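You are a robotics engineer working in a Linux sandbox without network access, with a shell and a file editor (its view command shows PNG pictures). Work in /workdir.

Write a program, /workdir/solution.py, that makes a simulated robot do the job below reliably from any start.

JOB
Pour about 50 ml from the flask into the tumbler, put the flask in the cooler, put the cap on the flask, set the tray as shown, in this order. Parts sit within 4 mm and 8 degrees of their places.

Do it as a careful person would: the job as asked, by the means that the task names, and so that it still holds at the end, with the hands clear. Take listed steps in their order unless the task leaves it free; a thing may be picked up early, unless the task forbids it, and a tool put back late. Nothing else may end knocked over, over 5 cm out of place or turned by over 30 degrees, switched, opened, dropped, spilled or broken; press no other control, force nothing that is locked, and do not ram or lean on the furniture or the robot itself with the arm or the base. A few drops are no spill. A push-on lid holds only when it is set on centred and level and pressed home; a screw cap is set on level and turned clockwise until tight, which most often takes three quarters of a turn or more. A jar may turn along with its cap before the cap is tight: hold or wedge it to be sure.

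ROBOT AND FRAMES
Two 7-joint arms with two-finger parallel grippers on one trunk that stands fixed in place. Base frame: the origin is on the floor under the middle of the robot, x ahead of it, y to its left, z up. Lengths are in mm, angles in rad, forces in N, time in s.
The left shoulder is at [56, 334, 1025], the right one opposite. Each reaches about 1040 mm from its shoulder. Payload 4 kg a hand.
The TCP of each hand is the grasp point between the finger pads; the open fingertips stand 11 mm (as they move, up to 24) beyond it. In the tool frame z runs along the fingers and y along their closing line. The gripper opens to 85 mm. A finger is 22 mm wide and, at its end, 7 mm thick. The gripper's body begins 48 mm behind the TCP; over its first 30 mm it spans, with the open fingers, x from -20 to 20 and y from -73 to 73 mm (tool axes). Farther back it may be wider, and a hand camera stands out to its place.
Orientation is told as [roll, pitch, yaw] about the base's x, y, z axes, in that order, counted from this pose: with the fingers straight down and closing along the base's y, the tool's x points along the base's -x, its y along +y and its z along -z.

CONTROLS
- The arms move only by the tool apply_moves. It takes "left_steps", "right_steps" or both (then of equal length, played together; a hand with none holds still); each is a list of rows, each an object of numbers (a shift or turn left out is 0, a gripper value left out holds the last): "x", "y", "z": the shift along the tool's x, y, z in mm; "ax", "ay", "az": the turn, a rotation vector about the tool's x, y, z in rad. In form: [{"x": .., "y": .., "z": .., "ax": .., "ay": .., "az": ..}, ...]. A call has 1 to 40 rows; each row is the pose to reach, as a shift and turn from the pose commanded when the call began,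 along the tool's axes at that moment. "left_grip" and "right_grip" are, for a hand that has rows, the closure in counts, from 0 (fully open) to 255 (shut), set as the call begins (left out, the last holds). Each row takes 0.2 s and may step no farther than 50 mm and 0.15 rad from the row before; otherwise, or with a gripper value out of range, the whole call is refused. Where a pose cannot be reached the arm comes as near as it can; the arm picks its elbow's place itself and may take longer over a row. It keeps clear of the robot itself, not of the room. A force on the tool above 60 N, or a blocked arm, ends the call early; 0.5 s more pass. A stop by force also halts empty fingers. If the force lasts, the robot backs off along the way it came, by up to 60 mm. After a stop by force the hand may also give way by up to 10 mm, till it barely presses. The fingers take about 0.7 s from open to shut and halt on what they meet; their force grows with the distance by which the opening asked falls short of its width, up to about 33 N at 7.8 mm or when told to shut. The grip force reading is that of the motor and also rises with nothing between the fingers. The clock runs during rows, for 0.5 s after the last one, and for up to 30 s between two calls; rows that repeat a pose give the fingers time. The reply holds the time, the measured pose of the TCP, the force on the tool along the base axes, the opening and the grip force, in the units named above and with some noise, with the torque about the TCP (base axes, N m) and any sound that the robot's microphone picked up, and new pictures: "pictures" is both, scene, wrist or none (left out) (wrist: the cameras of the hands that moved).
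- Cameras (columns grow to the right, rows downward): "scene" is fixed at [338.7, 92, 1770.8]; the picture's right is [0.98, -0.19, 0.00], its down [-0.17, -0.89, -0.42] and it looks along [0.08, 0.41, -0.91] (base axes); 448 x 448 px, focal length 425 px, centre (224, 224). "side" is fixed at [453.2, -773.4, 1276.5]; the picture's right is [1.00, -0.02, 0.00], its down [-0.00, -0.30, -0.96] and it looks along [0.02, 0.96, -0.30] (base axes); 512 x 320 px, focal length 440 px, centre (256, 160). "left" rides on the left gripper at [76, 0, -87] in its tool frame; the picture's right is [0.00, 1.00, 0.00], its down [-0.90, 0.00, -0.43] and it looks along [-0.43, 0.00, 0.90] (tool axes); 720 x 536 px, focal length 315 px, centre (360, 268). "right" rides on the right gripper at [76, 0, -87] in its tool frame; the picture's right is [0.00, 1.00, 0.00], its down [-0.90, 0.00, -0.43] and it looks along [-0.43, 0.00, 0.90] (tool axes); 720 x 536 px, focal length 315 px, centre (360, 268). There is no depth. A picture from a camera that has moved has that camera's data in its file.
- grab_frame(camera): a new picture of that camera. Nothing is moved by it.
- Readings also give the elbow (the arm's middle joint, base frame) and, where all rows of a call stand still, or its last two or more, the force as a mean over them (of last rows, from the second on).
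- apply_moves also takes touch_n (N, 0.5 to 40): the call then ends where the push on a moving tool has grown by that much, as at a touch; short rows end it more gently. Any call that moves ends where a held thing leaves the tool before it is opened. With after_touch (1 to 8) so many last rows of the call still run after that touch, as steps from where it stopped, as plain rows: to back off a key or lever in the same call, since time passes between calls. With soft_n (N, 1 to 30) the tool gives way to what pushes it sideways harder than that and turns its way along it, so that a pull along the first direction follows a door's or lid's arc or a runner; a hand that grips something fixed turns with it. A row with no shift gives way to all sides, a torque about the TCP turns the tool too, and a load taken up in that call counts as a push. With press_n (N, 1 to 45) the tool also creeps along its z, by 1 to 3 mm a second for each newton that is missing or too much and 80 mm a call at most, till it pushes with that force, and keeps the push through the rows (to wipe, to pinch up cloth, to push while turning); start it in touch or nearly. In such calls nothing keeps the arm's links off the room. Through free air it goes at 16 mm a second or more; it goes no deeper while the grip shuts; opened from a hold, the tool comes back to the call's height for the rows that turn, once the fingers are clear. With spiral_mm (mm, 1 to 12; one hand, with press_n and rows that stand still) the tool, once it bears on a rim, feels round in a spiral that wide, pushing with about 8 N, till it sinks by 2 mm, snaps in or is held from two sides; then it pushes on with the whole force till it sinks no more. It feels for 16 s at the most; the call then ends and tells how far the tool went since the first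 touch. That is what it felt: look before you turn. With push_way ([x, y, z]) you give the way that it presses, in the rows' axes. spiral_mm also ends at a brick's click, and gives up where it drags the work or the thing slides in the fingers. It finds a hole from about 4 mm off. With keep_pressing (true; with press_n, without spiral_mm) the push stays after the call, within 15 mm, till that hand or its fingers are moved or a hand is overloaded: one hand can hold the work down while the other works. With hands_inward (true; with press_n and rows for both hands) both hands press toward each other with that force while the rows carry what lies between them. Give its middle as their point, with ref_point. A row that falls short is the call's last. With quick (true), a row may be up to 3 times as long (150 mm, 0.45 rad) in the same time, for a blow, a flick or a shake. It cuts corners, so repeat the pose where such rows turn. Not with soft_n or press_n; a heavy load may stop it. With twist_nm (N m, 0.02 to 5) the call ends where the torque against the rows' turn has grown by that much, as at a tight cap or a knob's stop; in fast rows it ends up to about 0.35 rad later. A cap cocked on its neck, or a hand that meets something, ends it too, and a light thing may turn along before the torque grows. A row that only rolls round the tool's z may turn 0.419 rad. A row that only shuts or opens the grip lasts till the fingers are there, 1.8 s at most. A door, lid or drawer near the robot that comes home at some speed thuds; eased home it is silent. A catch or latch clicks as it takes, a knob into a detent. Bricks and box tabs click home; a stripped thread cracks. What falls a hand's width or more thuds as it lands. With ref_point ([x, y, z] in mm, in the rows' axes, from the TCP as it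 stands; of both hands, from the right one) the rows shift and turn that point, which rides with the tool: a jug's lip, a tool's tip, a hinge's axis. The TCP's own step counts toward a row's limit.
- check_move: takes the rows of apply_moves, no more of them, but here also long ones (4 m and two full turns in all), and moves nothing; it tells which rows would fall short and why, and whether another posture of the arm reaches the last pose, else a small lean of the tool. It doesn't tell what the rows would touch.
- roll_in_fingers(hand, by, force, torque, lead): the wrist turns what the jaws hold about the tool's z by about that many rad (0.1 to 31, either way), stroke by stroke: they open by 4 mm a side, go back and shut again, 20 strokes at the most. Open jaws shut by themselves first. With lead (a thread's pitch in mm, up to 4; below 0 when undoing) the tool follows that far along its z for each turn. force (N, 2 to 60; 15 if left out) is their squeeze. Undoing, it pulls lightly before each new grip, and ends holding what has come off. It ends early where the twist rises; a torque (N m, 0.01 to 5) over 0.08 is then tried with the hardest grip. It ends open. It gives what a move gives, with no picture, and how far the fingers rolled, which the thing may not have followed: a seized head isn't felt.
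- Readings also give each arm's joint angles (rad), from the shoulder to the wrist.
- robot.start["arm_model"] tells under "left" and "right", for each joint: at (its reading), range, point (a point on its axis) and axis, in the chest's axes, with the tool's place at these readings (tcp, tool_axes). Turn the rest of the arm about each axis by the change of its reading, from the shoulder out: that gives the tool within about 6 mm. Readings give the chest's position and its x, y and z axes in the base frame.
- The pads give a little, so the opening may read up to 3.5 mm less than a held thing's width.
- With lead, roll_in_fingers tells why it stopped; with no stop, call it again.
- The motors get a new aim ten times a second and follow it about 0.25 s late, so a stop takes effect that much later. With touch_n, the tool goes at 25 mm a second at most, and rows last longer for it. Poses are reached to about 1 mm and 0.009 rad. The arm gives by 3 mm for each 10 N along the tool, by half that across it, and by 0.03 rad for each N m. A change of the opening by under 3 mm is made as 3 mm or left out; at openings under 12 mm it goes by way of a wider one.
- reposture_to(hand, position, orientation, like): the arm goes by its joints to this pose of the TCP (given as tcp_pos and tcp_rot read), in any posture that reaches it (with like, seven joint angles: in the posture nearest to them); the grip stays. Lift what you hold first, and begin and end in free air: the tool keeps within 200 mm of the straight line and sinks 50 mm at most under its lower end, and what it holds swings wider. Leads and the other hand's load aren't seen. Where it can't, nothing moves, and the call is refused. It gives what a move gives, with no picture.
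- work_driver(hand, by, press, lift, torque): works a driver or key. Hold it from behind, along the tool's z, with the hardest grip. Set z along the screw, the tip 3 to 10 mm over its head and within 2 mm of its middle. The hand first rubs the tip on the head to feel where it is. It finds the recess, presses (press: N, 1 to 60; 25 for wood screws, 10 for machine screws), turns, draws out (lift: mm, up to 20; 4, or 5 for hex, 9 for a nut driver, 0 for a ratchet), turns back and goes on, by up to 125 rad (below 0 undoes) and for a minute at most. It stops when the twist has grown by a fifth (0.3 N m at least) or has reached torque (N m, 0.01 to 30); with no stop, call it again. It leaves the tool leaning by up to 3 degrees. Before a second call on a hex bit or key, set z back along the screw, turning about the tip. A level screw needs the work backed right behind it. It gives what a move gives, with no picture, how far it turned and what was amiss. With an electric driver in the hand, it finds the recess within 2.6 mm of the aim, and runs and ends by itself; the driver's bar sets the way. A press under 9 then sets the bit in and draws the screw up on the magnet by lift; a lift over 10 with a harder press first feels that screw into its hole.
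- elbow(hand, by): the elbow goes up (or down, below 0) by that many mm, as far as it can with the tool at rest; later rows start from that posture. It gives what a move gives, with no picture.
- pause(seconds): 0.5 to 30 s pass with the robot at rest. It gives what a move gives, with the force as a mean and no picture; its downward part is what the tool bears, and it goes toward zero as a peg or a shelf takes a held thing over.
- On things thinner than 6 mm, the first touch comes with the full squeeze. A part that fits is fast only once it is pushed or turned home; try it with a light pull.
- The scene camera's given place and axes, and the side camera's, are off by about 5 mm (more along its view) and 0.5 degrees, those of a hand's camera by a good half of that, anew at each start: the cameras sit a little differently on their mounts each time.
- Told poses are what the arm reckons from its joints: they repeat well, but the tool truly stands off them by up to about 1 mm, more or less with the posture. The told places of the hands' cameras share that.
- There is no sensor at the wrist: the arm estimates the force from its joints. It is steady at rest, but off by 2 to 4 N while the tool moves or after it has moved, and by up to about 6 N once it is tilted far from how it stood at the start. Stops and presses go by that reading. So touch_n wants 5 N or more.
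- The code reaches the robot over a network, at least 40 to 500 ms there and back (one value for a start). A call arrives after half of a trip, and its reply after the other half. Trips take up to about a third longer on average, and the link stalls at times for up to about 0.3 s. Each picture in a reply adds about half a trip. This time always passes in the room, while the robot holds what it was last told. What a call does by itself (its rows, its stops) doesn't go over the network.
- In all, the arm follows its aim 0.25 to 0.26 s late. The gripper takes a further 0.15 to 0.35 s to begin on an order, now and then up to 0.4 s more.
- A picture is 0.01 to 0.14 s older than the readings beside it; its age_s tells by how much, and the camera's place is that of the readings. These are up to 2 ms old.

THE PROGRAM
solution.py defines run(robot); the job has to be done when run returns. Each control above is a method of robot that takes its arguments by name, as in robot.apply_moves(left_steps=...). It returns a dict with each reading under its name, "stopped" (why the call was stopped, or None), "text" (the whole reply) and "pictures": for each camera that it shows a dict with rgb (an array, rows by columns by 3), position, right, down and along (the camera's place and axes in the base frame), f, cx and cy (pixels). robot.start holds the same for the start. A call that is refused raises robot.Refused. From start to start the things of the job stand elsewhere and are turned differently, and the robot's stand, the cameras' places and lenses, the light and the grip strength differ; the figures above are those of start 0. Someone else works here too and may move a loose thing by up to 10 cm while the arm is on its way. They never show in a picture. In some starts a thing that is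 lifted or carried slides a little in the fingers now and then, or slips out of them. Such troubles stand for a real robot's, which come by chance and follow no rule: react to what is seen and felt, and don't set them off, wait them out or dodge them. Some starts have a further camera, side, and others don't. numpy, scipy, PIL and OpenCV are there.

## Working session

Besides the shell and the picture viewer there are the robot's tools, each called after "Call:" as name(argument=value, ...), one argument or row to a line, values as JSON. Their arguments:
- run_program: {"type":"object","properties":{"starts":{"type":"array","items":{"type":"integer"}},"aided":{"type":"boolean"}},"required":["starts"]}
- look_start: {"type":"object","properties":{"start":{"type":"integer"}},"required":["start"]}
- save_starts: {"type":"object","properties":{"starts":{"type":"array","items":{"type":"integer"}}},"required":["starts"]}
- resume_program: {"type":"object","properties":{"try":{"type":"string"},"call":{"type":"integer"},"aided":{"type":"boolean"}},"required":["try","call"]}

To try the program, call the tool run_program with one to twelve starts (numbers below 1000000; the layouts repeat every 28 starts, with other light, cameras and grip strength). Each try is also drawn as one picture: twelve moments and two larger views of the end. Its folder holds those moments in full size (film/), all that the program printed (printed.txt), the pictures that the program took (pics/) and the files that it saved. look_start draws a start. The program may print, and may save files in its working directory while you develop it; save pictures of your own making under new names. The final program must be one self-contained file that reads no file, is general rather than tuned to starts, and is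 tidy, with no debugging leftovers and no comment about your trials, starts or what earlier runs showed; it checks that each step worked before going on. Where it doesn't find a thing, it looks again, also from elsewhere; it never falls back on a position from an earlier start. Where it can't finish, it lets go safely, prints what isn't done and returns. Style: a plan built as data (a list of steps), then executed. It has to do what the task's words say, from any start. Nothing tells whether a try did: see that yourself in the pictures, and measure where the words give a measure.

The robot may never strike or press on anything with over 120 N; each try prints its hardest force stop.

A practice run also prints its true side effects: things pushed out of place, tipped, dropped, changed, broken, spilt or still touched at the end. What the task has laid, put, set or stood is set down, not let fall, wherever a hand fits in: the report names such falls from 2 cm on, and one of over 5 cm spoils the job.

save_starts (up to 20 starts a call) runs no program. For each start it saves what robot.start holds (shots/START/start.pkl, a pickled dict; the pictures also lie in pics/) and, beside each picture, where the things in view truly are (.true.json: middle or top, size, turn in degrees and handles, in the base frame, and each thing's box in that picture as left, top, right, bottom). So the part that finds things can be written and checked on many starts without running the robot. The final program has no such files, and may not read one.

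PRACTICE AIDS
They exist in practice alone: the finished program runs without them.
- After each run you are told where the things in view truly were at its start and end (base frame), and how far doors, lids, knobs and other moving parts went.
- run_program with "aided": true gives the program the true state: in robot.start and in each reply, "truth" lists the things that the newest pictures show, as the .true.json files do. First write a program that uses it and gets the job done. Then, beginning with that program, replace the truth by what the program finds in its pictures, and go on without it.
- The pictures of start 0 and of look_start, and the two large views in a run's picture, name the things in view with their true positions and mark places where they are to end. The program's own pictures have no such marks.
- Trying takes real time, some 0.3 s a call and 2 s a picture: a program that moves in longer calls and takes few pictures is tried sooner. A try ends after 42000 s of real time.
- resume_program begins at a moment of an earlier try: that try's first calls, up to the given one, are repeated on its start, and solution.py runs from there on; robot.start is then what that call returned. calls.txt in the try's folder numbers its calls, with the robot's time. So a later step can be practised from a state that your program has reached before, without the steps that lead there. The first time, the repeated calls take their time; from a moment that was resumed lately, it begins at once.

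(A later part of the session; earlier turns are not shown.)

View /workdir/runs/030_start248/film.png

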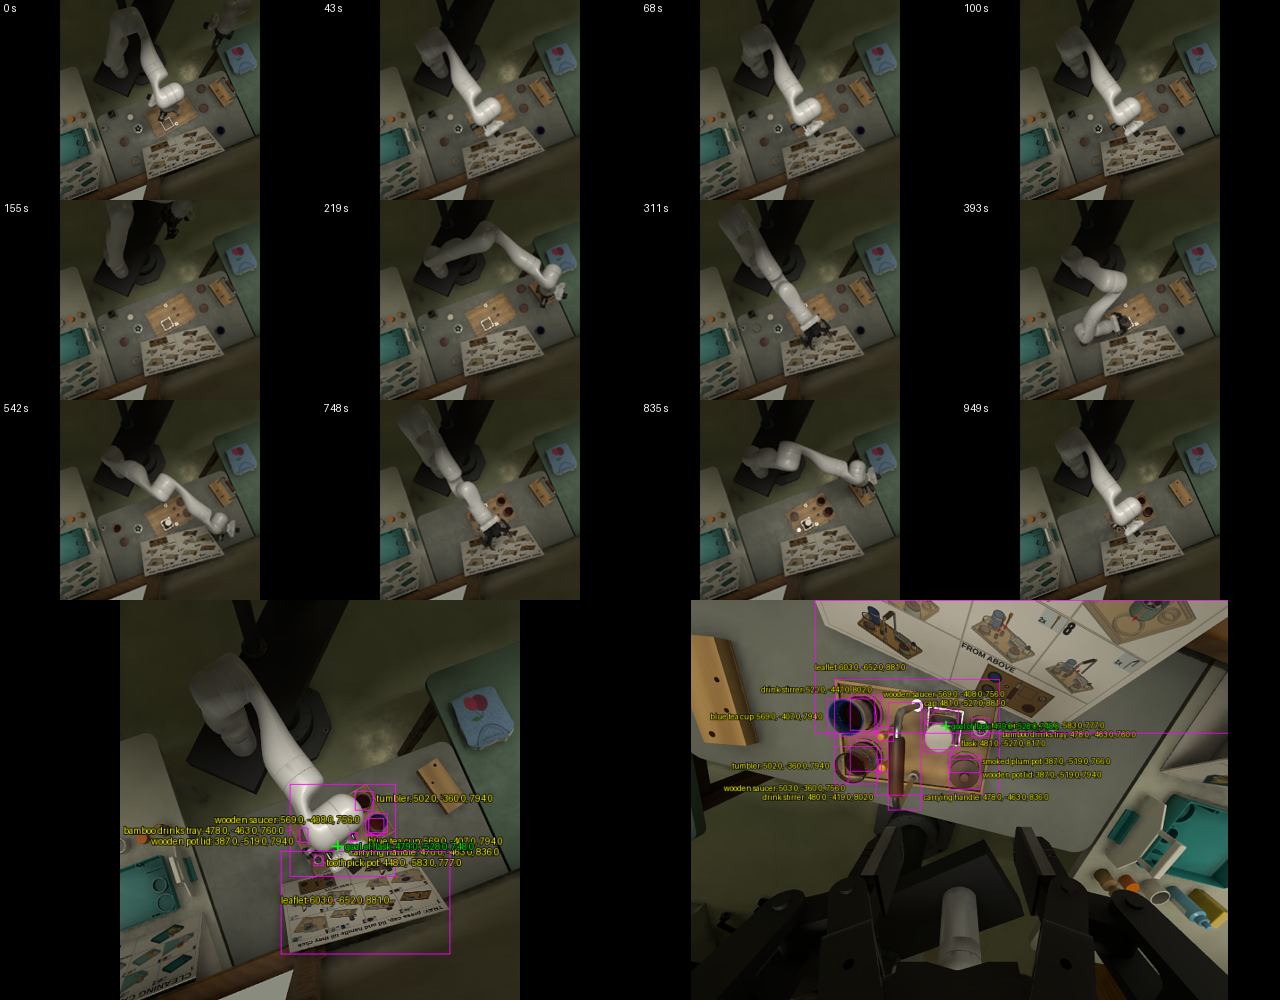

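```bash
cd /workdir && ls && cmp solution.py final_030.py && wc -l src/*.py && cat src/f_scene.py
```

```text
an.py
ba.py
ba2.py
ba3.py
br.py
c1.py
c10.py
c2.py
c3.py
c4.py
c5.py
c6.py
c7.py
c8.py
c9.py
caps.py
capv.py
capv2.py
capv3.py
col1.py
coll.py
crop.py
cu.py
cupv.py
d1.py
d2.py
d3.py
d4.py
d5.py
d6.py
d7.py
d8.py
d9.py
dev.py
dips.py
dips2.py
dp.py
dr.py
dv.py
ed.py
ev.py
ex1.py
ex2.py
ex3.py
fake.py
fe.py
ff.py
fh.py
final_023.py
final_028.py
final_030.py
fl1.py
fl10.py
fl11.py
fl12.py
fl13.py
fl14.py
fl15.py
fl2.py
fl3.py
fl4.py
fl5.py
fl6.py
fl7.py
fl8.py
fl9.py
fs.py
ft.py
fv.py
gg.py
gg2.py
gg3.py
gg4.py
gm.py
hc.py
hv1.py
ins.py
jl.py
jl2.py
kq.py
lg.py
lib0.py
meas.py
mont.py
mv.py
o2.py
off.py
p1.py
p2.py
p3.py
p4.py
p5.py
pg.py
pics
pr.py
pv.py
ring.py
rs.py
runs
sh.py
sheet.py
shots
sl.py
solution.py
src
src_012
src_014
src_015
src_016
src_017
src_018
src_020
src_021
src_026
src_028
start0
t1.py
t2.py
t52.py
t_dbg.py
t_drop.py
t_flip.py
t_flip2.py
t_move.py
t_perch.py
t_pour.py
t_prec.py
t_run.py
t_say.py
t_survey.py
tf.py
tmp
tr.py
truth.py
uw.py
vw.py
wh.py
wh2.py
wr.py
wt.py
   246 src/a_geom.py
   109 src/b_shapes.py
   242 src/c_fit.py
   266 src/d_find.py
   306 src/e_motion.py
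   287 src/f_scene.py
   438 src/g_job.py
   159 src/h_pour.py
    61 src/z_plan.py
  2114 total


# ---------------------------------------------------------------- keeping track of the things

# What stands on the table besides the block, the easiest to tell first.
LOOSE = ("cup", "pot", "cap", "lid", "saucer", "saucer", "tumbler", "flask", "picks")
# What stands in the block, and where.
IN_BLOCK = (("handle", (-18, 0, 5)), ("stirrer", (22, -24, 5)), ("stirrer", (22, 24, 5)))


def stands(body):
    """Whether a loose thing is upright on the table or in the block."""
    return tilt_of(body.pose) < 0.07 and body.pos[2] < TABLE + (7 if body.kind in dict(IN_BLOCK) else 2.5)


class Scene:
    """Where everything is, and the looking that keeps this true."""

    def __init__(self, robot):
        self.robot = robot
        state = dict(robot.start, sounds="")
        self.arms = [Arm(robot, state, name) for name in ("left", "right")]
        self.workers = self.arms
        self.tray = self.table = self.leaflet = self.room = None
        self.loose, self.seated = [], {}
        self.level = self.juice = 0.0
        self.source = None

    @property
    def ahead(self):
        """The heading from the tray's near side to its far side."""
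        return yaw_of(self.tray.pose) + np.pi / 2

    def things(self, *without):
        bodies = [self.tray, self.leaflet, *self.loose, *self.seated.values()]
        return [body for body in bodies if body and body not in without]

    def nearest(self, kind):
        """The loose thing of that kind that is nearest to the tray."""
        if not any(body.kind == kind for body in self.loose):
            self.find_fallen(kind, self.tray.pos)
        return min((body for body in self.loose if body.kind == kind), key=lambda body: gap(body.pose, self.tray.pose))

    def arm_for(self, spot):
        return min(self.workers, key=lambda arm: np.linalg.norm(arm.shoulder - spot))

    def obstacles(self, *without):
        return self.things(*without) + [self.room]

    def go(self, arm, goal, opening=None, then=()):
        """Take the hand, and what it holds, to the goal on a clear way, such that it can go on through `then`."""
        for other in self.arms:
            if other is not arm and gap(other.pose, other.home) > 20:
                self.rest(other)
        if arm.wound and not arm.held:
            self.rest(arm)
        self.travel(arm, goal, opening, then)

    def travel(self, arm, goal, opening=None, then=()):
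        arm.lift_elbow()
        points = arm.bulk(max(arm.opening, opening or 0), arm.held)
        routes = arm.routes(goal, points, self.obstacles(), apply(self.tray.pose, (0, -150, 0)))
        legs = next((legs for legs in routes if arm.can_follow([*sum(legs, []), goal, *then])), None)
        if legs is None:
            arm.shunned += [goal, *then]
            raise NoWay("there is no clear way for the hand")
        pace = (30.0, 0.1, 2) if arm.held else (45.0, 0.13, 1)
        reply = arm.follow(legs, *pace, opening=opening)
        if reply["stopped"] or stride(arm.pose, goal, 8, 0.04) > 1:
            raise Trouble(f"the hand did not arrive ({reply['stopped'] or 'out of reach'})")

    def rest(self, arm):
        """Raise an empty hand till its way home is clear, and take it there."""
        for _ in range(6):
            poses = [arm.pose_at(joints) for joints in arm.way_home(0.05)]
            if arm.pose[2, 3] > TABLE + 200 and clearance(poses, arm.bulk(), self.obstacles(), 40) >= 40:
                with contextlib.suppress(Trouble):
                    return arm.go_home()
            else:
                higher = raised(arm.aim, max(60, TABLE + 210 - arm.aim[2, 3]))
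                self.travel(arm, arm.within_reach(shifted(higher, -30 * self.tray.pose[:3, 1])))
        raise Trouble("there is no clear way home for the hand")

    def holder(self):
        return next((arm for arm in self.arms if arm.held), None)

    def look(self, spot, distance, heading=None, arms=None, slant=0.2):
        """A picture of the spot from about that far, and not from where the hand is now; only with empty hands."""
        if self.holder():
            raise Trouble("there is no looking round with a thing in the hand")
        choices = [(cost + gap(arm.pose, pose) / 1500 + 3 * (gap(arm.pose, pose) < 45), arm, pose)
                   for arm in arms or self.workers for cost, pose in arm.vantages(spot, distance, heading, slant)]
        free = (choice for choice in sorted(choices, key=first)
                if clearance(choice[2:], choice[1].bulk(85), self.obstacles()) >= 14)
        for _, arm, pose in itertools.islice(free, 6):
            with contextlib.suppress(NoWay):
                self.go(arm, pose, 85.0)
                return arm.view()
        raise Trouble("there is no free place to look from")

    def look_round(self, spot, distance):
        """Pictures of the spot from above and from three sides."""
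        arm = self.arm_for(spot)
        own = np.arctan2(*(spot - arm.shoulder)[1::-1])
        return [self.look(spot, distance, own + turn, [arm], slant)
                for turn, slant in ((0, 0.0), (1.4, 0.9), (0, 0.9), (-1.4, 0.9))]

    def look_aside(self, arm):
        """Pictures of the table beside the tray, on each side that this arm is the nearest to."""
        return [self.look(apply(self.tray.pose, (side * 310, y, 0)), 360, self.ahead + side * turn, [arm])
                for side in (1, -1) if arm is self.arm_for(apply(self.tray.pose, (side * 300, 0, 0)))
                for y, turn in ((-50, 0.6), (130, -0.6))]

    def spot_tray(self):
        """The tray, roughly: by the scene camera before and after the arms go home, or else by the hands' cameras."""
        camera = Camera()
        views = [View(self.robot.start["pictures"]["scene"], camera)]
        for arm in sorted(self.arms, key=lambda arm: gap(arm.pose, arm.home)):
            arm.go_home()
        views.append(View(self.robot.grab_frame(camera="scene")["pictures"]["scene"], camera))
        for arm, inward in [(None, 0), *itertools.product(self.arms, (0.0, 0.7, 1.3))]:
            if arm:
                swing = -UP * inward * np.sign(arm.shoulder[1])
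                lookout = arm.within_reach(turned(turned(arm.home, arm.home[:3, 1] * -0.5, arm.home[:3, 3] + UP * 310),
                                                  swing, arm.shoulder))
                arm.move(lookout, 40)
                views = [arm.view()]
                arm.move(arm.home, 40)
            learn_grey(views)
            merit, tray = max((search("tray", [view], upright(520, 0, TABLE), (330, 700), np.arange(36) * np.pi / 36)[0]
                               for view in views), key=first)
            if merit > 0.42:
                facing_away = tray.pose[:2, 1] @ tray.pos[:2] > 0
                return tray if facing_away else tray.at(tray.pose @ upright(0, 0, 0, np.pi))
        raise Trouble("the tray is not to be seen")

    def survey(self):
        """Find the tray, calibrate the hands' cameras on it, and find the rest."""
        for arm in self.arms if self.tray else ():
            self.rest(arm)
            arm.camera = Camera()
        self.tray, self.leaflet, self.loose = self.spot_tray(), None, []
        self.room = make("unexplored", self.tray.pose)
        reach = {arm: np.linalg.norm((arm.shoulder - self.tray.pos)[:2]) for arm in self.arms}
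        self.workers = [arm for arm in self.arms if reach[arm] <= max(800, min(reach.values()))]
        views = []
        for arm in self.workers:
            own = np.arctan2(*(self.tray.pos - arm.shoulder)[1::-1])
            views += [self.look(self.tray.pos, 320, own + turn, [arm]) for turn in (1.3, 0, -1.3)]
            views += self.look_aside(arm)
        learn_grey(views, apply(self.tray.pose, [(side * x, y, 0) for side in (1, -1)
                                                 for x in range(180, 401, 20) for y in range(-120, 101, 20)]))
        rough = search("tray", views, self.tray.pose, (40, 40), np.linspace(-0.09, 0.09, 13))[0][1]
        self.tray, backing = calibrate(rough, views)
        if backing < 0.6:
            raise Trouble("the tray does not look as it should")
        turns = np.linspace(-0.28, 0.28, 29)
        self.table = search("table", views, self.tray.pose @ upright(0, 50, 0), (90, 90), turns)[0][1]
        leaflet = search("leaflet", views, self.tray.pose @ upright(0, 140, 0), (130, 70), turns)[0][1]
        self.leaflet = fit(leaflet, views, (4, 4, 0, 0, 0, 0.03), [self.tray], reach=8.0)[0]
        block = self.find("block", views)
        self.loose += [make(kind, block.pose @ upright(*place)) for kind, place in IN_BLOCK]
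        for kind in LOOSE:
            self.find(kind, views)
        self.room = make("neighbours", self.table.pose)

    def recognise(self, kind, views, middle, half):
        """Enter the thing among the loose ones if the views show it."""
        found = candidates("juice" if kind == "flask" else kind, views, middle, half, self.things())
        if not found or found[0][1] < 0.33 or found[0][0] + 2 * found[0][1] < 1.35:
            return None
        body = found[0][2]
        if kind == "flask":
            self.level = body.pos[2] - TABLE
            body = filled_flask(raised(body.pose, -self.level), self.level)
        self.loose.append(body)
        return body

    def find(self, kind, views=(), near=None):
        """Search the views, then new ones from round the place given, then new ones of the whole table."""
        whole = self.table.pose, (445, 210)
        stations = [(apply(self.table.pose, (x, y, 0)), whole)
                    for x, y in ((330, -110), (330, 110), (0, -150), (-330, -110), (-330, 110))]
        if near is not None:
            stations.insert(0, (near, (upright(*near[:2], TABLE), (130, 130))))
        body = views and self.recognise(kind, views, *whole)
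        for spot, region in stations:
            if not body:
                views = [self.look(spot, 330, yaw_of(self.table.pose) + np.pi / 2 + turn) for turn in (0.9, 0, -0.9)]
                body = self.recognise(kind, views, *region)
        if not body:
            raise Trouble(f"the {kind} is not to be seen")
        return body

    def find_perched(self, kind, near):
        """The vessel, if it stands about that place on the tray or on a saucer, maybe on a rim."""
        if (np.abs(unapply(self.tray.pose, near)[:2]) > (145, 90)).any():
            return None
        views = self.look_round(near + UP * 50, 280)
        poses = [upright(*near + by, yaw_of(self.tray.pose))
                 for by in itertools.product((-10, 0, 10), (-10, 0, 10), (FLOOR, FLOOR + 12))]
        body, backing = max((fit(make(kind, pose), views, (5, 5, 2, 0.08, 0.08, 0.05), self.things(),
                                 pivot=apply(pose, (0, 0, 60)), reach=8.0) for pose in poses), key=second)
        if backing < 0.55:
            return None
        self.loose.append(body)
        return body

    def find_fallen(self, kind, near):
        """Look for a thing that may lie any way round: about that place, and then all over the table."""
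        if kind not in HUES:
            below = np.array([*near[:2], TABLE])
            return self.find_perched(kind, below) or self.find(kind, near=below)
        spots = [apply(self.table.pose, (x, y, 0)) for x in (-345, -115, 115, 345) for y in (-110, 80)]
        for spot in [near, *sorted(spots, key=lambda spot: np.linalg.norm(spot - near))]:
            views = self.look_round(np.array([*spot[:2], TABLE + 40]), 350)
            merit, rough = fallen(kind, views, spot, self.table, self.things())
            if merit > 0.55:
                self.loose.append(rough)
                views = views[::2] + self.look_round(rough.middle, 260)
                self.loose.remove(rough)
                merit, body = fallen(kind, views, rough.middle, self.table, self.things())
                if merit > 0.72:
                    self.loose.append(body)
                    return body
        raise Trouble(f"the {kind} is not to be seen")

    def move_tray(self, pose):
        change = pose @ inverse(self.tray.pose)
        for body in (self.tray, *self.seated.values()):
            body.pose = change @ body.pose

    def refit_tray(self, view, *others):
        """Correct the tray's place, and that of all that sits on it, by a close picture."""
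        others = [*self.things(self.tray), *others]
        if len(Trace(view, self.tray, others, 1)) < 40:
            return None
        for reach in (2.5, 9.0):
            sigma = (0.6 * reach, 0.6 * reach, 0.5, 0, 0, 0.0005 * reach ** 2)
            tray, backing = fit(self.tray, [view], sigma, others, reach=reach)
            if backing > 0.5:
                return self.move_tray(tray.pose)
        raise Trouble("the tray is not seen where it was")

    def confirm(self, body, views, reach=4.0, least=0.38):
        """Correct a resting thing's place by close pictures; tells whether it is there."""
        turn = {"flask": 0.05, "handle": 0.02, "block": 0.02}.get(body.kind, 0)
        tilt = {"stirrer": 0.02, "handle": 0.01}.get(body.kind, 0)
        sigma, pivot = (2.5, 2.5, 0.4, tilt, tilt, turn), body.pos
        if tilt_of(body.pose) > 0.1:
            sigma, pivot = (1.0, 1.0, 0.4, 0.003, 0.003, 0.015), body.middle
        found, backing = fit(body, views, sigma, self.things(body), pivot=pivot, reach=reach)
        if backing > least:
            body.pose = found.pose
        return backing > least

    def find_again(self, body):
        """Look for a loose thing that is no longer where it was; what stood in the block is sought with the block."""
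        block = self.nearest("block")
        group = [other for other in self.loose if gap(other.pose, block.pose) < 40 and stands(other)]
        if body in group:
            self.loose = [other for other in self.loose if other not in group]
            change = self.find("block", near=block.pos).pose @ inverse(block.pose)
            for other in group:
                other.pose = change @ other.pose
            self.loose += [other for other in group if other is not block]
            if body is block or self.confirm(body, [self.look(body.middle, 300, slant=0.6)], least=0.3):
                return
        self.loose.remove(body)
        if stands(body) and body not in group:
            self.find(body.kind, near=body.pos)
        else:
            self.find_fallen(body.kind, body.middle)

    def review(self):
        """Look over the tray and the loose things, and find anew those that have been moved or have fallen."""
        views = [self.look(self.tray.pos, 400, self.ahead + turn) for turn in (0.8, 0, -0.8)]
        if support([Trace(view, self.tray, self.things(self.tray), 3) for view in views]) < 0.5:
            rough = search("tray", views, self.tray.pose, (120, 120), np.linspace(-0.6, 0.6, 41))[0][1]
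            tray, backing = fit(rough, views, (6, 6, 0, 0, 0, 0.04), reach=12.0)
            if backing > 0.4:
                self.move_tray(tray.pose)
        views += [view for arm in self.workers for view in self.look_aside(arm)]
        for body in list(self.loose):
            chosen = best_views(body, views, self.things(body), 2)
            if body in self.loose and not self.confirm(body, chosen, least=0.33 if stands(body) else 0.6):
                self.find_again(body)
```

View /workdir/tmp/v.png

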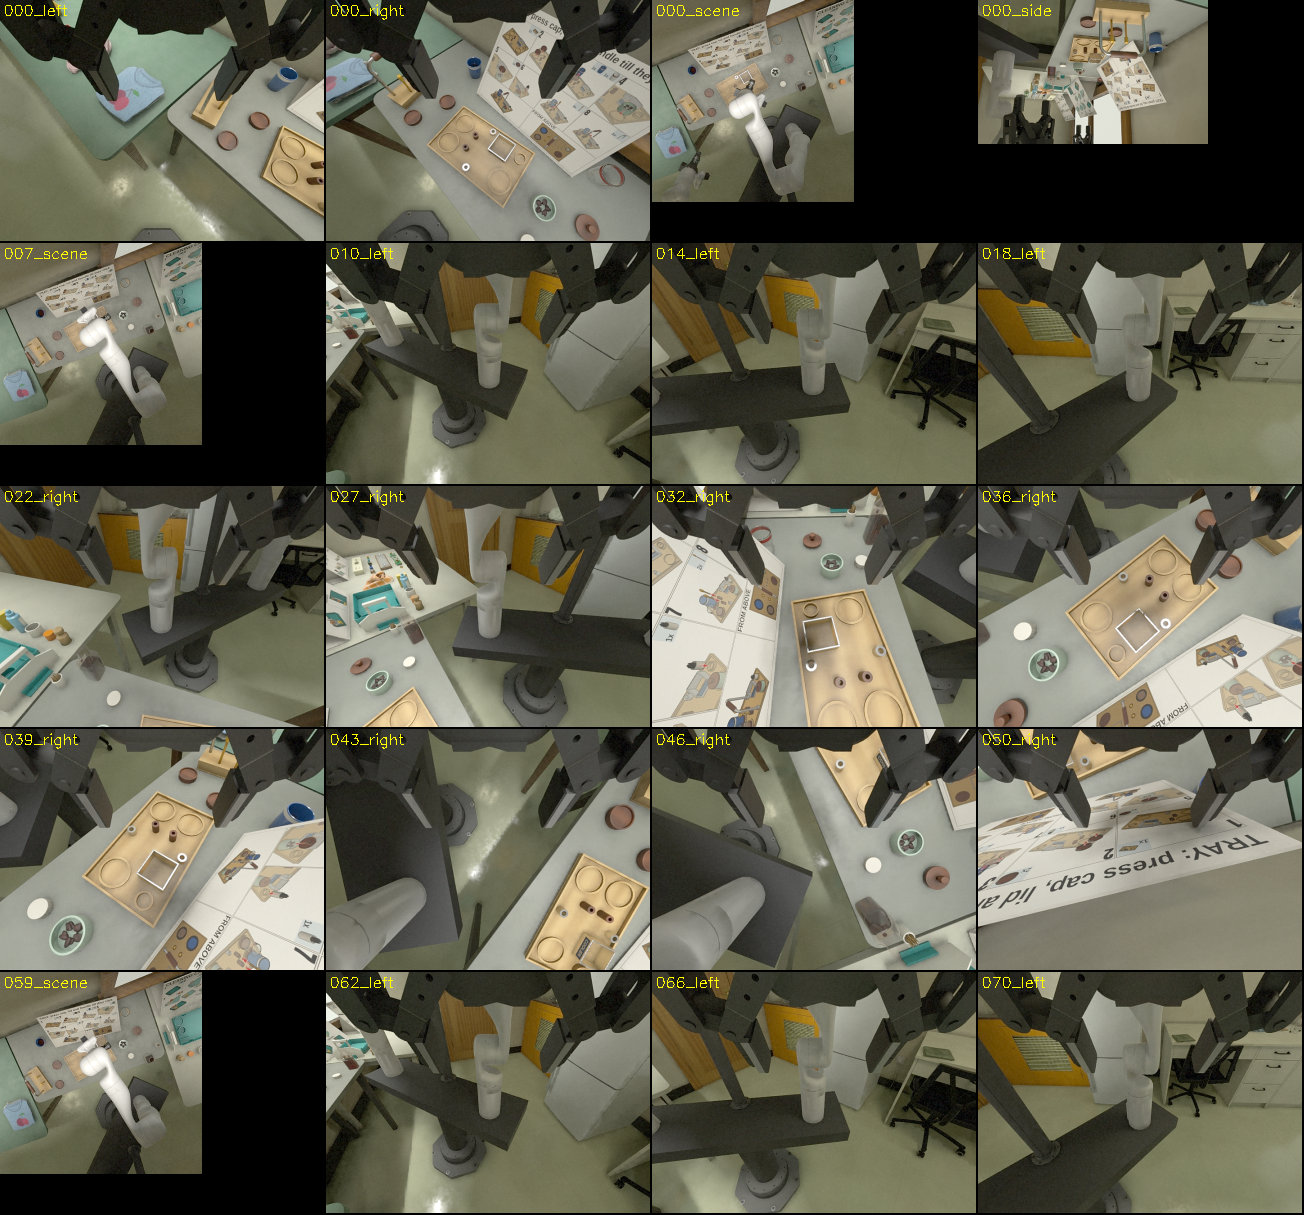

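```bash
cd /workdir && cat src/e_motion.py && cat src/z_plan.py
```

```text
# ---------------------------------------------------------------- moving the arms

UPPER_ARM, FOREARM = 421.0, 314.0
NEAREST, FARTHEST, STEEPEST = 285.0, 712.0, 0.22
CAMERA = np.array([76.0, 0.0, -87.0])
GAZE = np.array([-0.24, 0.0, 0.97])
LEVELS = (0, 60, 100, 130, 160, 200, 240, 290, 340, 400)
SLANTS = [UP] + [np.array([np.cos(a) * run, np.sin(a) * run, 1])
                 for run in (0.2, 0.6) for a in np.arange(8) * np.pi / 4]
WIDE = 10


class Trouble(Exception):
    """A step cannot go on as it was planned."""


class NoWay(Trouble):
    """A move was ruled out before it began; the step may be planned another way."""


def hand_pose(pos, heading, lean, roll=0.0):
    """Camera side toward `heading`, fingers leaning that way by `lean` and sideways by `roll`."""
    return frame(pos, Rotation.from_euler("ZYX", [heading, -lean, np.pi + roll]).as_matrix())


def heading_of(pose):
    return np.arctan2(pose[1, 0] + pose[0, 1], pose[0, 0] - pose[1, 1])


def reach_band(height):
    """Least and greatest level distance of the wrist from the shoulder; the upper arm never stands upright."""
    over_elbow = height - UPPER_ARM * np.cos(STEEPEST)
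    past_elbow, near, far = np.sqrt(np.maximum(
        np.square([FOREARM, NEAREST, FARTHEST]) - np.square([over_elbow, height, height]), 0))
    return max(UPPER_ARM * np.sin(STEEPEST) + past_elbow, near), far


def blend(a, b, t, turn=None):
    """The pose part way from a to b, turning about the vertical by `turn` in all."""
    turn = wrap(heading_of(b) - heading_of(a)) if turn is None else turn
    rest = rotvec_of(a.T @ frame(rot=-UP * turn) @ b)
    rot = frame(rot=UP * turn * t) @ frame(rot=a[:3, :3]) @ frame(rot=rest * t)
    return frame(a[:3, 3] + (b[:3, 3] - a[:3, 3]) * t, rot[:3, :3])


def stride(a, b, step, swing):
    """How many rows it takes from a to b."""
    return max(gap(a, b) / step, np.linalg.norm(rotvec_of(a.T @ b)) / swing)


def paced(poses, step, swing, ease=0):
    """Evenly timed poses along a chain of poses, easing in and out over `ease` rows."""
    lengths = np.r_[0, np.cumsum([stride(a, b, step, swing) + 1e-6 for a, b in zip(poses, poses[1:])])]
    for count in itertools.count(max(1, int(np.ceil(lengths[-1])))):
        speed = np.minimum(1, np.minimum(np.arange(1, count + 1), np.arange(count, 0, -1)) / (ease + 1))
        if speed.sum() >= lengths[-1]:
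            break
    out = []
    for s in np.cumsum(speed) / speed.sum() * lengths[-1]:
        i = min(np.searchsorted(lengths, s) - 1, len(poses) - 2)
        out.append(blend(poses[i], poses[i + 1], (s - lengths[i]) / (lengths[i + 1] - lengths[i])))
    return out


def clearance(poses, points, bodies, cap=15.0, table=True):
    """The least distance, up to cap, of points carried through the poses from the bodies and the table."""
    cloud = np.vstack([apply(pose, points) for pose in poses])
    least = min(cap, cloud[:, 2].min() - TABLE) if table else cap
    for body in bodies:
        least = min(least, body.distance(cloud, cap).min())
    return least


def crowding(poses, points, bodies):
    """A cost for each part of the bodies that the points come near; infinite if they all but touch."""
    cloud = np.vstack([apply(pose, points) for pose in poses])
    cost = 0.0
    for body in bodies:
        local = unapply(body.pose, cloud)
        for part in body.parts:
            near = local[((local - part.middle) ** 2).sum(1) < (part.reach + 12) ** 2]
            least = part.distance(near).min(initial=12)
            if least < 1:
                return np.inf
            cost += 1.5 * (1 - least / 12) ** 2
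    return cost


class Arm:
    """One arm: what it can reach, and its moves, grip and camera."""

    def __init__(self, robot, state, name):
        self.robot, self.state, self.name = robot, state, name
        self.model = model = {key: np.array(value, float) for key, value in robot.start["arm_model"][name].items()}
        self.shoulder = model["point"][1] + robot.start["chest position"]
        self.length = np.linalg.norm(model["tcp"] - model["point"][5])
        self.home_joints = np.r_[0.5 * np.sign(self.shoulder[1] * model["axis"][0, 2]), 0.33, 0, 1.2, 0, 1.61, 0]
        self.home = self.pose_at(self.home_joints)
        self.aim = self.pose
        self.camera = Camera()
        self.held = self.taken = self.pickup = self.doubt = None
        self.shunned = []

    @property
    def pose(self):
        return tool_pose(self.state, self.name)

    @property
    def opening(self):
        return self.state[self.name + "_grip_width"]

    @property
    def joints(self):
        return np.array(self.state[self.name + "_joint angles"])

    @property
    def flipped(self):
        return self.joints[5] < 0 or abs(self.joints[4]) > 2.4

    @property
    def wound(self):
        """Whether the joints have left the posture that the reckoning of reach counts on."""
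        return self.flipped or self.joints[1] < 0 or abs(self.joints[2]) > 1.6

    def pose_at(self, joints):
        pose = frame(self.model["tcp"], self.model["tool_axes"].T)
        links = zip(self.model["point"], self.model["axis"], joints - self.model["at"])
        for point, axis, change in reversed(list(links)):
            pose = turned(pose, axis * change, point)
        return shifted(pose, self.shoulder - self.model["point"][1])

    def wrist(self, pose):
        return pose[:3, 3] - self.length * pose[:3, 2] - self.shoulder

    def bearing(self, pose):
        wrist = self.wrist(pose)
        return np.arctan2(wrist[1], wrist[0])

    def elbow(self, pose):
        """The elbow's highest place for a pose, from the shoulder."""
        wrist = self.wrist(pose)
        d = np.linalg.norm(wrist)
        cosine = np.clip((UPPER_ARM ** 2 + d ** 2 - FOREARM ** 2) / (2 * UPPER_ARM * d), -1, 1)
        return UPPER_ARM * (wrist / d * cosine + unit(UP - wrist * wrist[2] / d ** 2) * np.sqrt(1 - cosine ** 2))

    def twist(self, pose):
        """The heading counted from the arm's own direction: about what the wrist joints have to turn."""
        return wrap(heading_of(pose) - self.bearing(pose))

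    def strain(self, pose):
        """0 for a pose well within reach, 1 near a limit, 3 in the small reserve beyond it, and else infinite."""
        wrist = self.wrist(pose)
        flat = np.linalg.norm(wrist[:2])
        low, high = reach_band(wrist[2])
        if not low - 8 <= flat <= high + 8 or any(stride(pose, other, 15, 0.3) < 1 for other in self.shunned):
            return np.inf
        bend = np.arccos(np.clip(unit(wrist - self.elbow(pose)) @ pose[:3, 2], -1, 1))
        twist, bearing = abs(self.twist(pose)), abs(self.bearing(pose))
        excess = max(bend - 2.0, twist - 2.85, bearing - 2.3)
        if excess > 0 or not low <= flat <= high:
            return 3.0 if excess < 0.04 else np.inf
        return max(0, 1 - (high - flat) / 60, 0.6 - (flat - low) / 80, (bend - 1.55) / 0.4, 0.7 - 1.5 * bend,
                   (twist - 1.3) / 1.1, (bearing - 1.6) / 0.6)

    def within_reach(self, pose):
        """The pose, moved level toward or away from the shoulder as far as the reach asks."""
        wrist = self.wrist(pose)
        flat = np.linalg.norm(wrist[:2])
        low, high = reach_band(wrist[2])
        return shifted(pose, [*(wrist[:2] / flat * (np.clip(flat, low + 1, high - 1) - flat)), 0])

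    def bulk(self, opening=None, held=None):
        points = hand_skin(round(self.opening if opening is None else opening))
        return points if held is None else np.vstack([points, apply(held.pose, held.skin())])

    def shaft(self, pose, height, points, bodies, berth):
        """A clear chain of poses from this one up to that height, upright if it can be and else slanted; or None."""
        rise = max(0.0, height - pose[2, 3])
        need = min(berth, clearance([pose], points, bodies) - 1)
        for slant in SLANTS if rise > 0.5 and berth < WIDE else SLANTS[:1]:
            bend = shifted(pose, slant * min(rise, 80))
            top = raised(bend, rise - min(rise, 80))
            chain = [pose] + [self.within_reach(way) for way in paced([pose, bend, top], 12, 1)]
            if all(clearance(chain[::every], points, bodies) >= need for every in (5, 1)):
                return chain
        return None

    def routes(self, goal, points, bodies, via):
        """Yield the lowest clear ways to the goal, straight or bent toward `via`; those with a wide berth come first.

        A way is a list of legs (up, across, down), each a chain of poses.
        """
        start = self.aim
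        natural = self.bearing(goal) - self.bearing(start) + self.twist(goal) - self.twist(start)
        turns = [natural] + [natural - np.sign(natural) * 2 * np.pi] * int(self.wound)
        far = stride(start, goal, 10, 0.1) > 1
        need = (20 if self.held else 12) if far else clearance([start, goal], points, bodies) - 1
        for turn, berth, detour in itertools.product(turns, (WIDE, 3), (0.0, 1.0)):
            for level in LEVELS:
                height = max(TABLE + level, goal[2, 3])
                up, down = (self.shaft(pose, height, points, bodies, berth) for pose in (start, goal))
                if up is None or down is None:
                    continue
                count = int(max(abs(turn) / 0.25, stride(up[-1], down[-1], 30, 0.25), 6 * detour)) + 1
                across = [blend(up[-1], down[-1], t, turn) for t in np.linspace(0, 1, count + 1)]
                pull = detour * np.array([*(via - across[count // 2][:3, 3])[:2], 0])
                across = [shifted(pose, pull * np.sin(np.pi * i / count)) for i, pose in enumerate(across)]
                across = across[:1] + [self.within_reach(pose) for pose in paced(across, 12, 0.08)]
                if all(clearance(across[::every], points, bodies, need + 1) >= need for every in (5, 1)):
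                    legs = up, across, down[::-1]
                    yield [leg[1:] for leg in legs if stride(leg[0], leg[len(leg) // 2], 1, 0.01) > 0.5]
                    break

    def call(self, control, **arguments):
        try:
            reply = getattr(self.robot, control)(**arguments)
        except self.robot.Refused as refusal:
            raise Trouble(f"{control} was refused: {refusal}") from refusal
        self.state.update({key: value for key, value in reply.items() if key in self.state})
        self.state["sounds"] += str(reply.get("heard") or "")
        return reply

    def rows(self, poses):
        back = inverse(self.aim)
        return [dict(zip(("x", "y", "z", "ax", "ay", "az"), map(float, (*step[:3, 3], *rotvec_of(step)))))
                for step in (back @ pose for pose in poses)]

    def can_follow(self, poses):
        """Ask the robot whether the arm gets through the poses."""
        reply = self.call("check_move", **{self.name + "_steps": self.rows(poses[::-(len(poses) // 40 + 1)][::-1])})
        return "short" not in reply["text"]

    def play(self, poses, opening=None, **options):
        """One call through the given poses. Rows count from the commanded pose, so that is kept track of."""
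        if opening is not None:
            options[self.name + "_grip"] = int(np.clip(round((85.7 - opening) / 0.337), 0, 255))
        reply = self.call("apply_moves", **{self.name + "_steps": self.rows(poses)}, **options)
        plain = not reply["stopped"] and "press_n" not in options and stride(poses[-1], self.pose, 4, 0.02) < 1
        self.aim = blend(poses[-1], self.pose, min(0.8, 0.2 + gap(self.aim, poses[-1]) / 300) if plain else 1.0)
        return reply

    def follow(self, legs, step=45.0, swing=0.13, ease=1, **options):
        """Go through chains of poses, all but halting at the end of each; gives the last reply."""
        poses = [self.aim]
        for leg in legs:
            poses += paced([poses[-1], *leg], step, swing, ease) + leg[-1:]
        poses = poses[1:] or poses
        while True:
            count = sum(1 for _ in itertools.takewhile(
                lambda pose: np.linalg.norm(rotvec_of(self.aim.T @ pose)) < 2.9, poses[:40]))
            reply = self.play(poses[:count], **options)
            if reply["stopped"] or count == len(poses) or stride(self.aim, poses[count], 50, 0.15) > 1:
                return reply
            poses = poses[count:]

    def move(self, goal, step=20.0, **options):
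        """Go straight to the goal; tells whether nothing stopped the hand."""
        return not self.follow([[goal]], step, 0.06, **options)["stopped"]

    def rise(self, height, step=20.0):
        self.move(raised(self.aim, height), step)

    def grip(self, opening):
        self.play([self.aim], opening)

    def way_home(self, step):
        """Postures that lead home, that far apart; a flipped wrist is made straight and spun back on the way."""
        stops = [self.joints, self.home_joints]
        if self.flipped:
            straight = np.r_[self.home_joints[0], 0.1, 0, 2.0, self.joints[4], 0, self.joints[6]]
            stops[1:1] = straight, straight * (1, 1, 1, 1, 0, 0, 0)
        counts = [int(np.abs((b - a) * (1, 1.5, 1, 1, 0.5, 1, 0.3)).max() / step) + 1 for a, b in zip(stops, stops[1:])]
        return np.vstack([np.linspace(a, b, count + 1)[1:] for a, b, count in zip(stops, stops[1:], counts)])

    def go_home(self):
        for joints in self.way_home(0.9):
            pose = self.pose_at(joints)
            rot = Rotation.from_matrix(pose[:3, :3] @ np.diag([-1.0, 1.0, -1.0])).as_euler("xyz")
            self.call("reposture_to", hand=self.name, position=pose[:3, 3].tolist(), orientation=rot.tolist(),
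                      like=joints.tolist())
            self.aim = self.pose

    def lift_elbow(self):
        sunk = self.shoulder[2] + self.elbow(self.pose)[2] - self.state[self.name + "_elbow"][2]
        if sunk > 30:
            self.call("elbow", hand=self.name, by=float(min(sunk, 400)))
            self.aim = blend(self.aim, self.pose, 0.5)

    def view(self):
        picture = self.call("grab_frame", camera=self.name)["pictures"][self.name]
        return View(picture, self.camera, Body("hand", hand_parts(round(self.opening, 1)), self.pose))

    def vantages(self, spot, distance, heading=None, slant=0.2):
        """(cost, pose) for pictures of a spot from about that far, with the camera about that way round."""
        own = np.arctan2(*(spot - self.shoulder)[1::-1])
        out = []
        for turn, lean in itertools.product(np.arange(-6, 7) * 0.3, (0.0, 0.25, 0.5, 0.75, 1.0)):
            pose = hand_pose((0, 0, 0), own + turn, lean)
            pose = shifted(pose, spot - apply(pose, CAMERA + GAZE * distance))
            near = self.within_reach(pose)
            off = 0.1 * abs(turn) if heading is None else abs(wrap(own + turn - heading))
            awry = (0.4 + slant) * abs(lean - slant)
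            out.append((gap(pose, near) / distance * 5 + self.strain(near) + 0.7 * off + awry, near))
        return out


# ---------------------------------------------------------------- the plan

class Survey(NamedTuple):
    """The tray, the table and all the things are found."""
    name: str


class Pour(NamedTuple):
    """That many ml go from the flask into the tumbler; the flask stays in the hand for the step `then`."""
    name: str
    ml: float
    then: Put


COOLING = Put("flask in the cooler", "flask", "tray", (*SEATS["cooler"], FLOOR), 32, 2.5)
PLAN = [
    Survey("finding the things"),
    Pour("juice into the tumbler", 50.0, COOLING),
    COOLING,
    Put("cap on the flask", "cap", "flask in the cooler", (0, 0, 124.6), 14, 0.7, 3.5),
    Put("far saucer", "saucer", "tray", (*SEATS["far saucer"], FLOOR), 5, 1.1),
    Put("near saucer", "saucer", "tray", (*SEATS["near saucer"], FLOOR), 5, 1.1),
    Put("cup on the far saucer", "cup", "far saucer", (0, 0, 12), 4, 2.0),
    Put("tumbler on the near saucer", "tumbler", "near saucer", (0, 0, 12), 4, 2.0),
    Put("plum pot", "pot", "tray", (*SEATS["pot"], FLOOR), 5, 1.2),
    Put("lid on the pot", "lid", "plum pot", (0, 0, 31.0), 5.5, 0.7, 3.0),
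    Put("toothpick pot", "picks", "tray", (*SEATS["picks"], FLOOR), 12, 0.8),
    Put("far stirrer", "stirrer", "tray", (*SEATS["far tube"], FLOOR), 28, 0.7),
    Put("near stirrer", "stirrer", "tray", (*SEATS["near tube"], FLOOR), 28, 0.7),
    Put("handle", "handle", "tray", (0, 0, FLOOR), 18, 0.7, 3.5),
]
ACTIONS = {Survey: lambda job, step: job.survey(), Pour: Job.pour, Put: Job.put}
ATTEMPTS = 6


def carry_out(job, step):
    """Do a step; after a trouble plan it another way, or start it afresh from what is seen."""
    afresh = False
    for attempt in range(1, ATTEMPTS + 1):
        try:
            if afresh:
                job.recover()
            return ACTIONS[type(step)](job, step)
        except Exception as trouble:
            if attempt == ATTEMPTS:
                raise
            print(f"{step.name}: {trouble}; trying again")
            afresh = not isinstance(step, Survey) and (not isinstance(trouble, NoWay) or attempt % 2 == 0)


def run(robot):
    job, left = Job(robot), list(PLAN)
    try:
        while left:
            carry_out(job, left[0])
            del left[0]
    except Exception as trouble:
        print(f"Stopped: {trouble}. Not done: {', '.join(step.name for step in left)}.")
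    job.withdraw()
```

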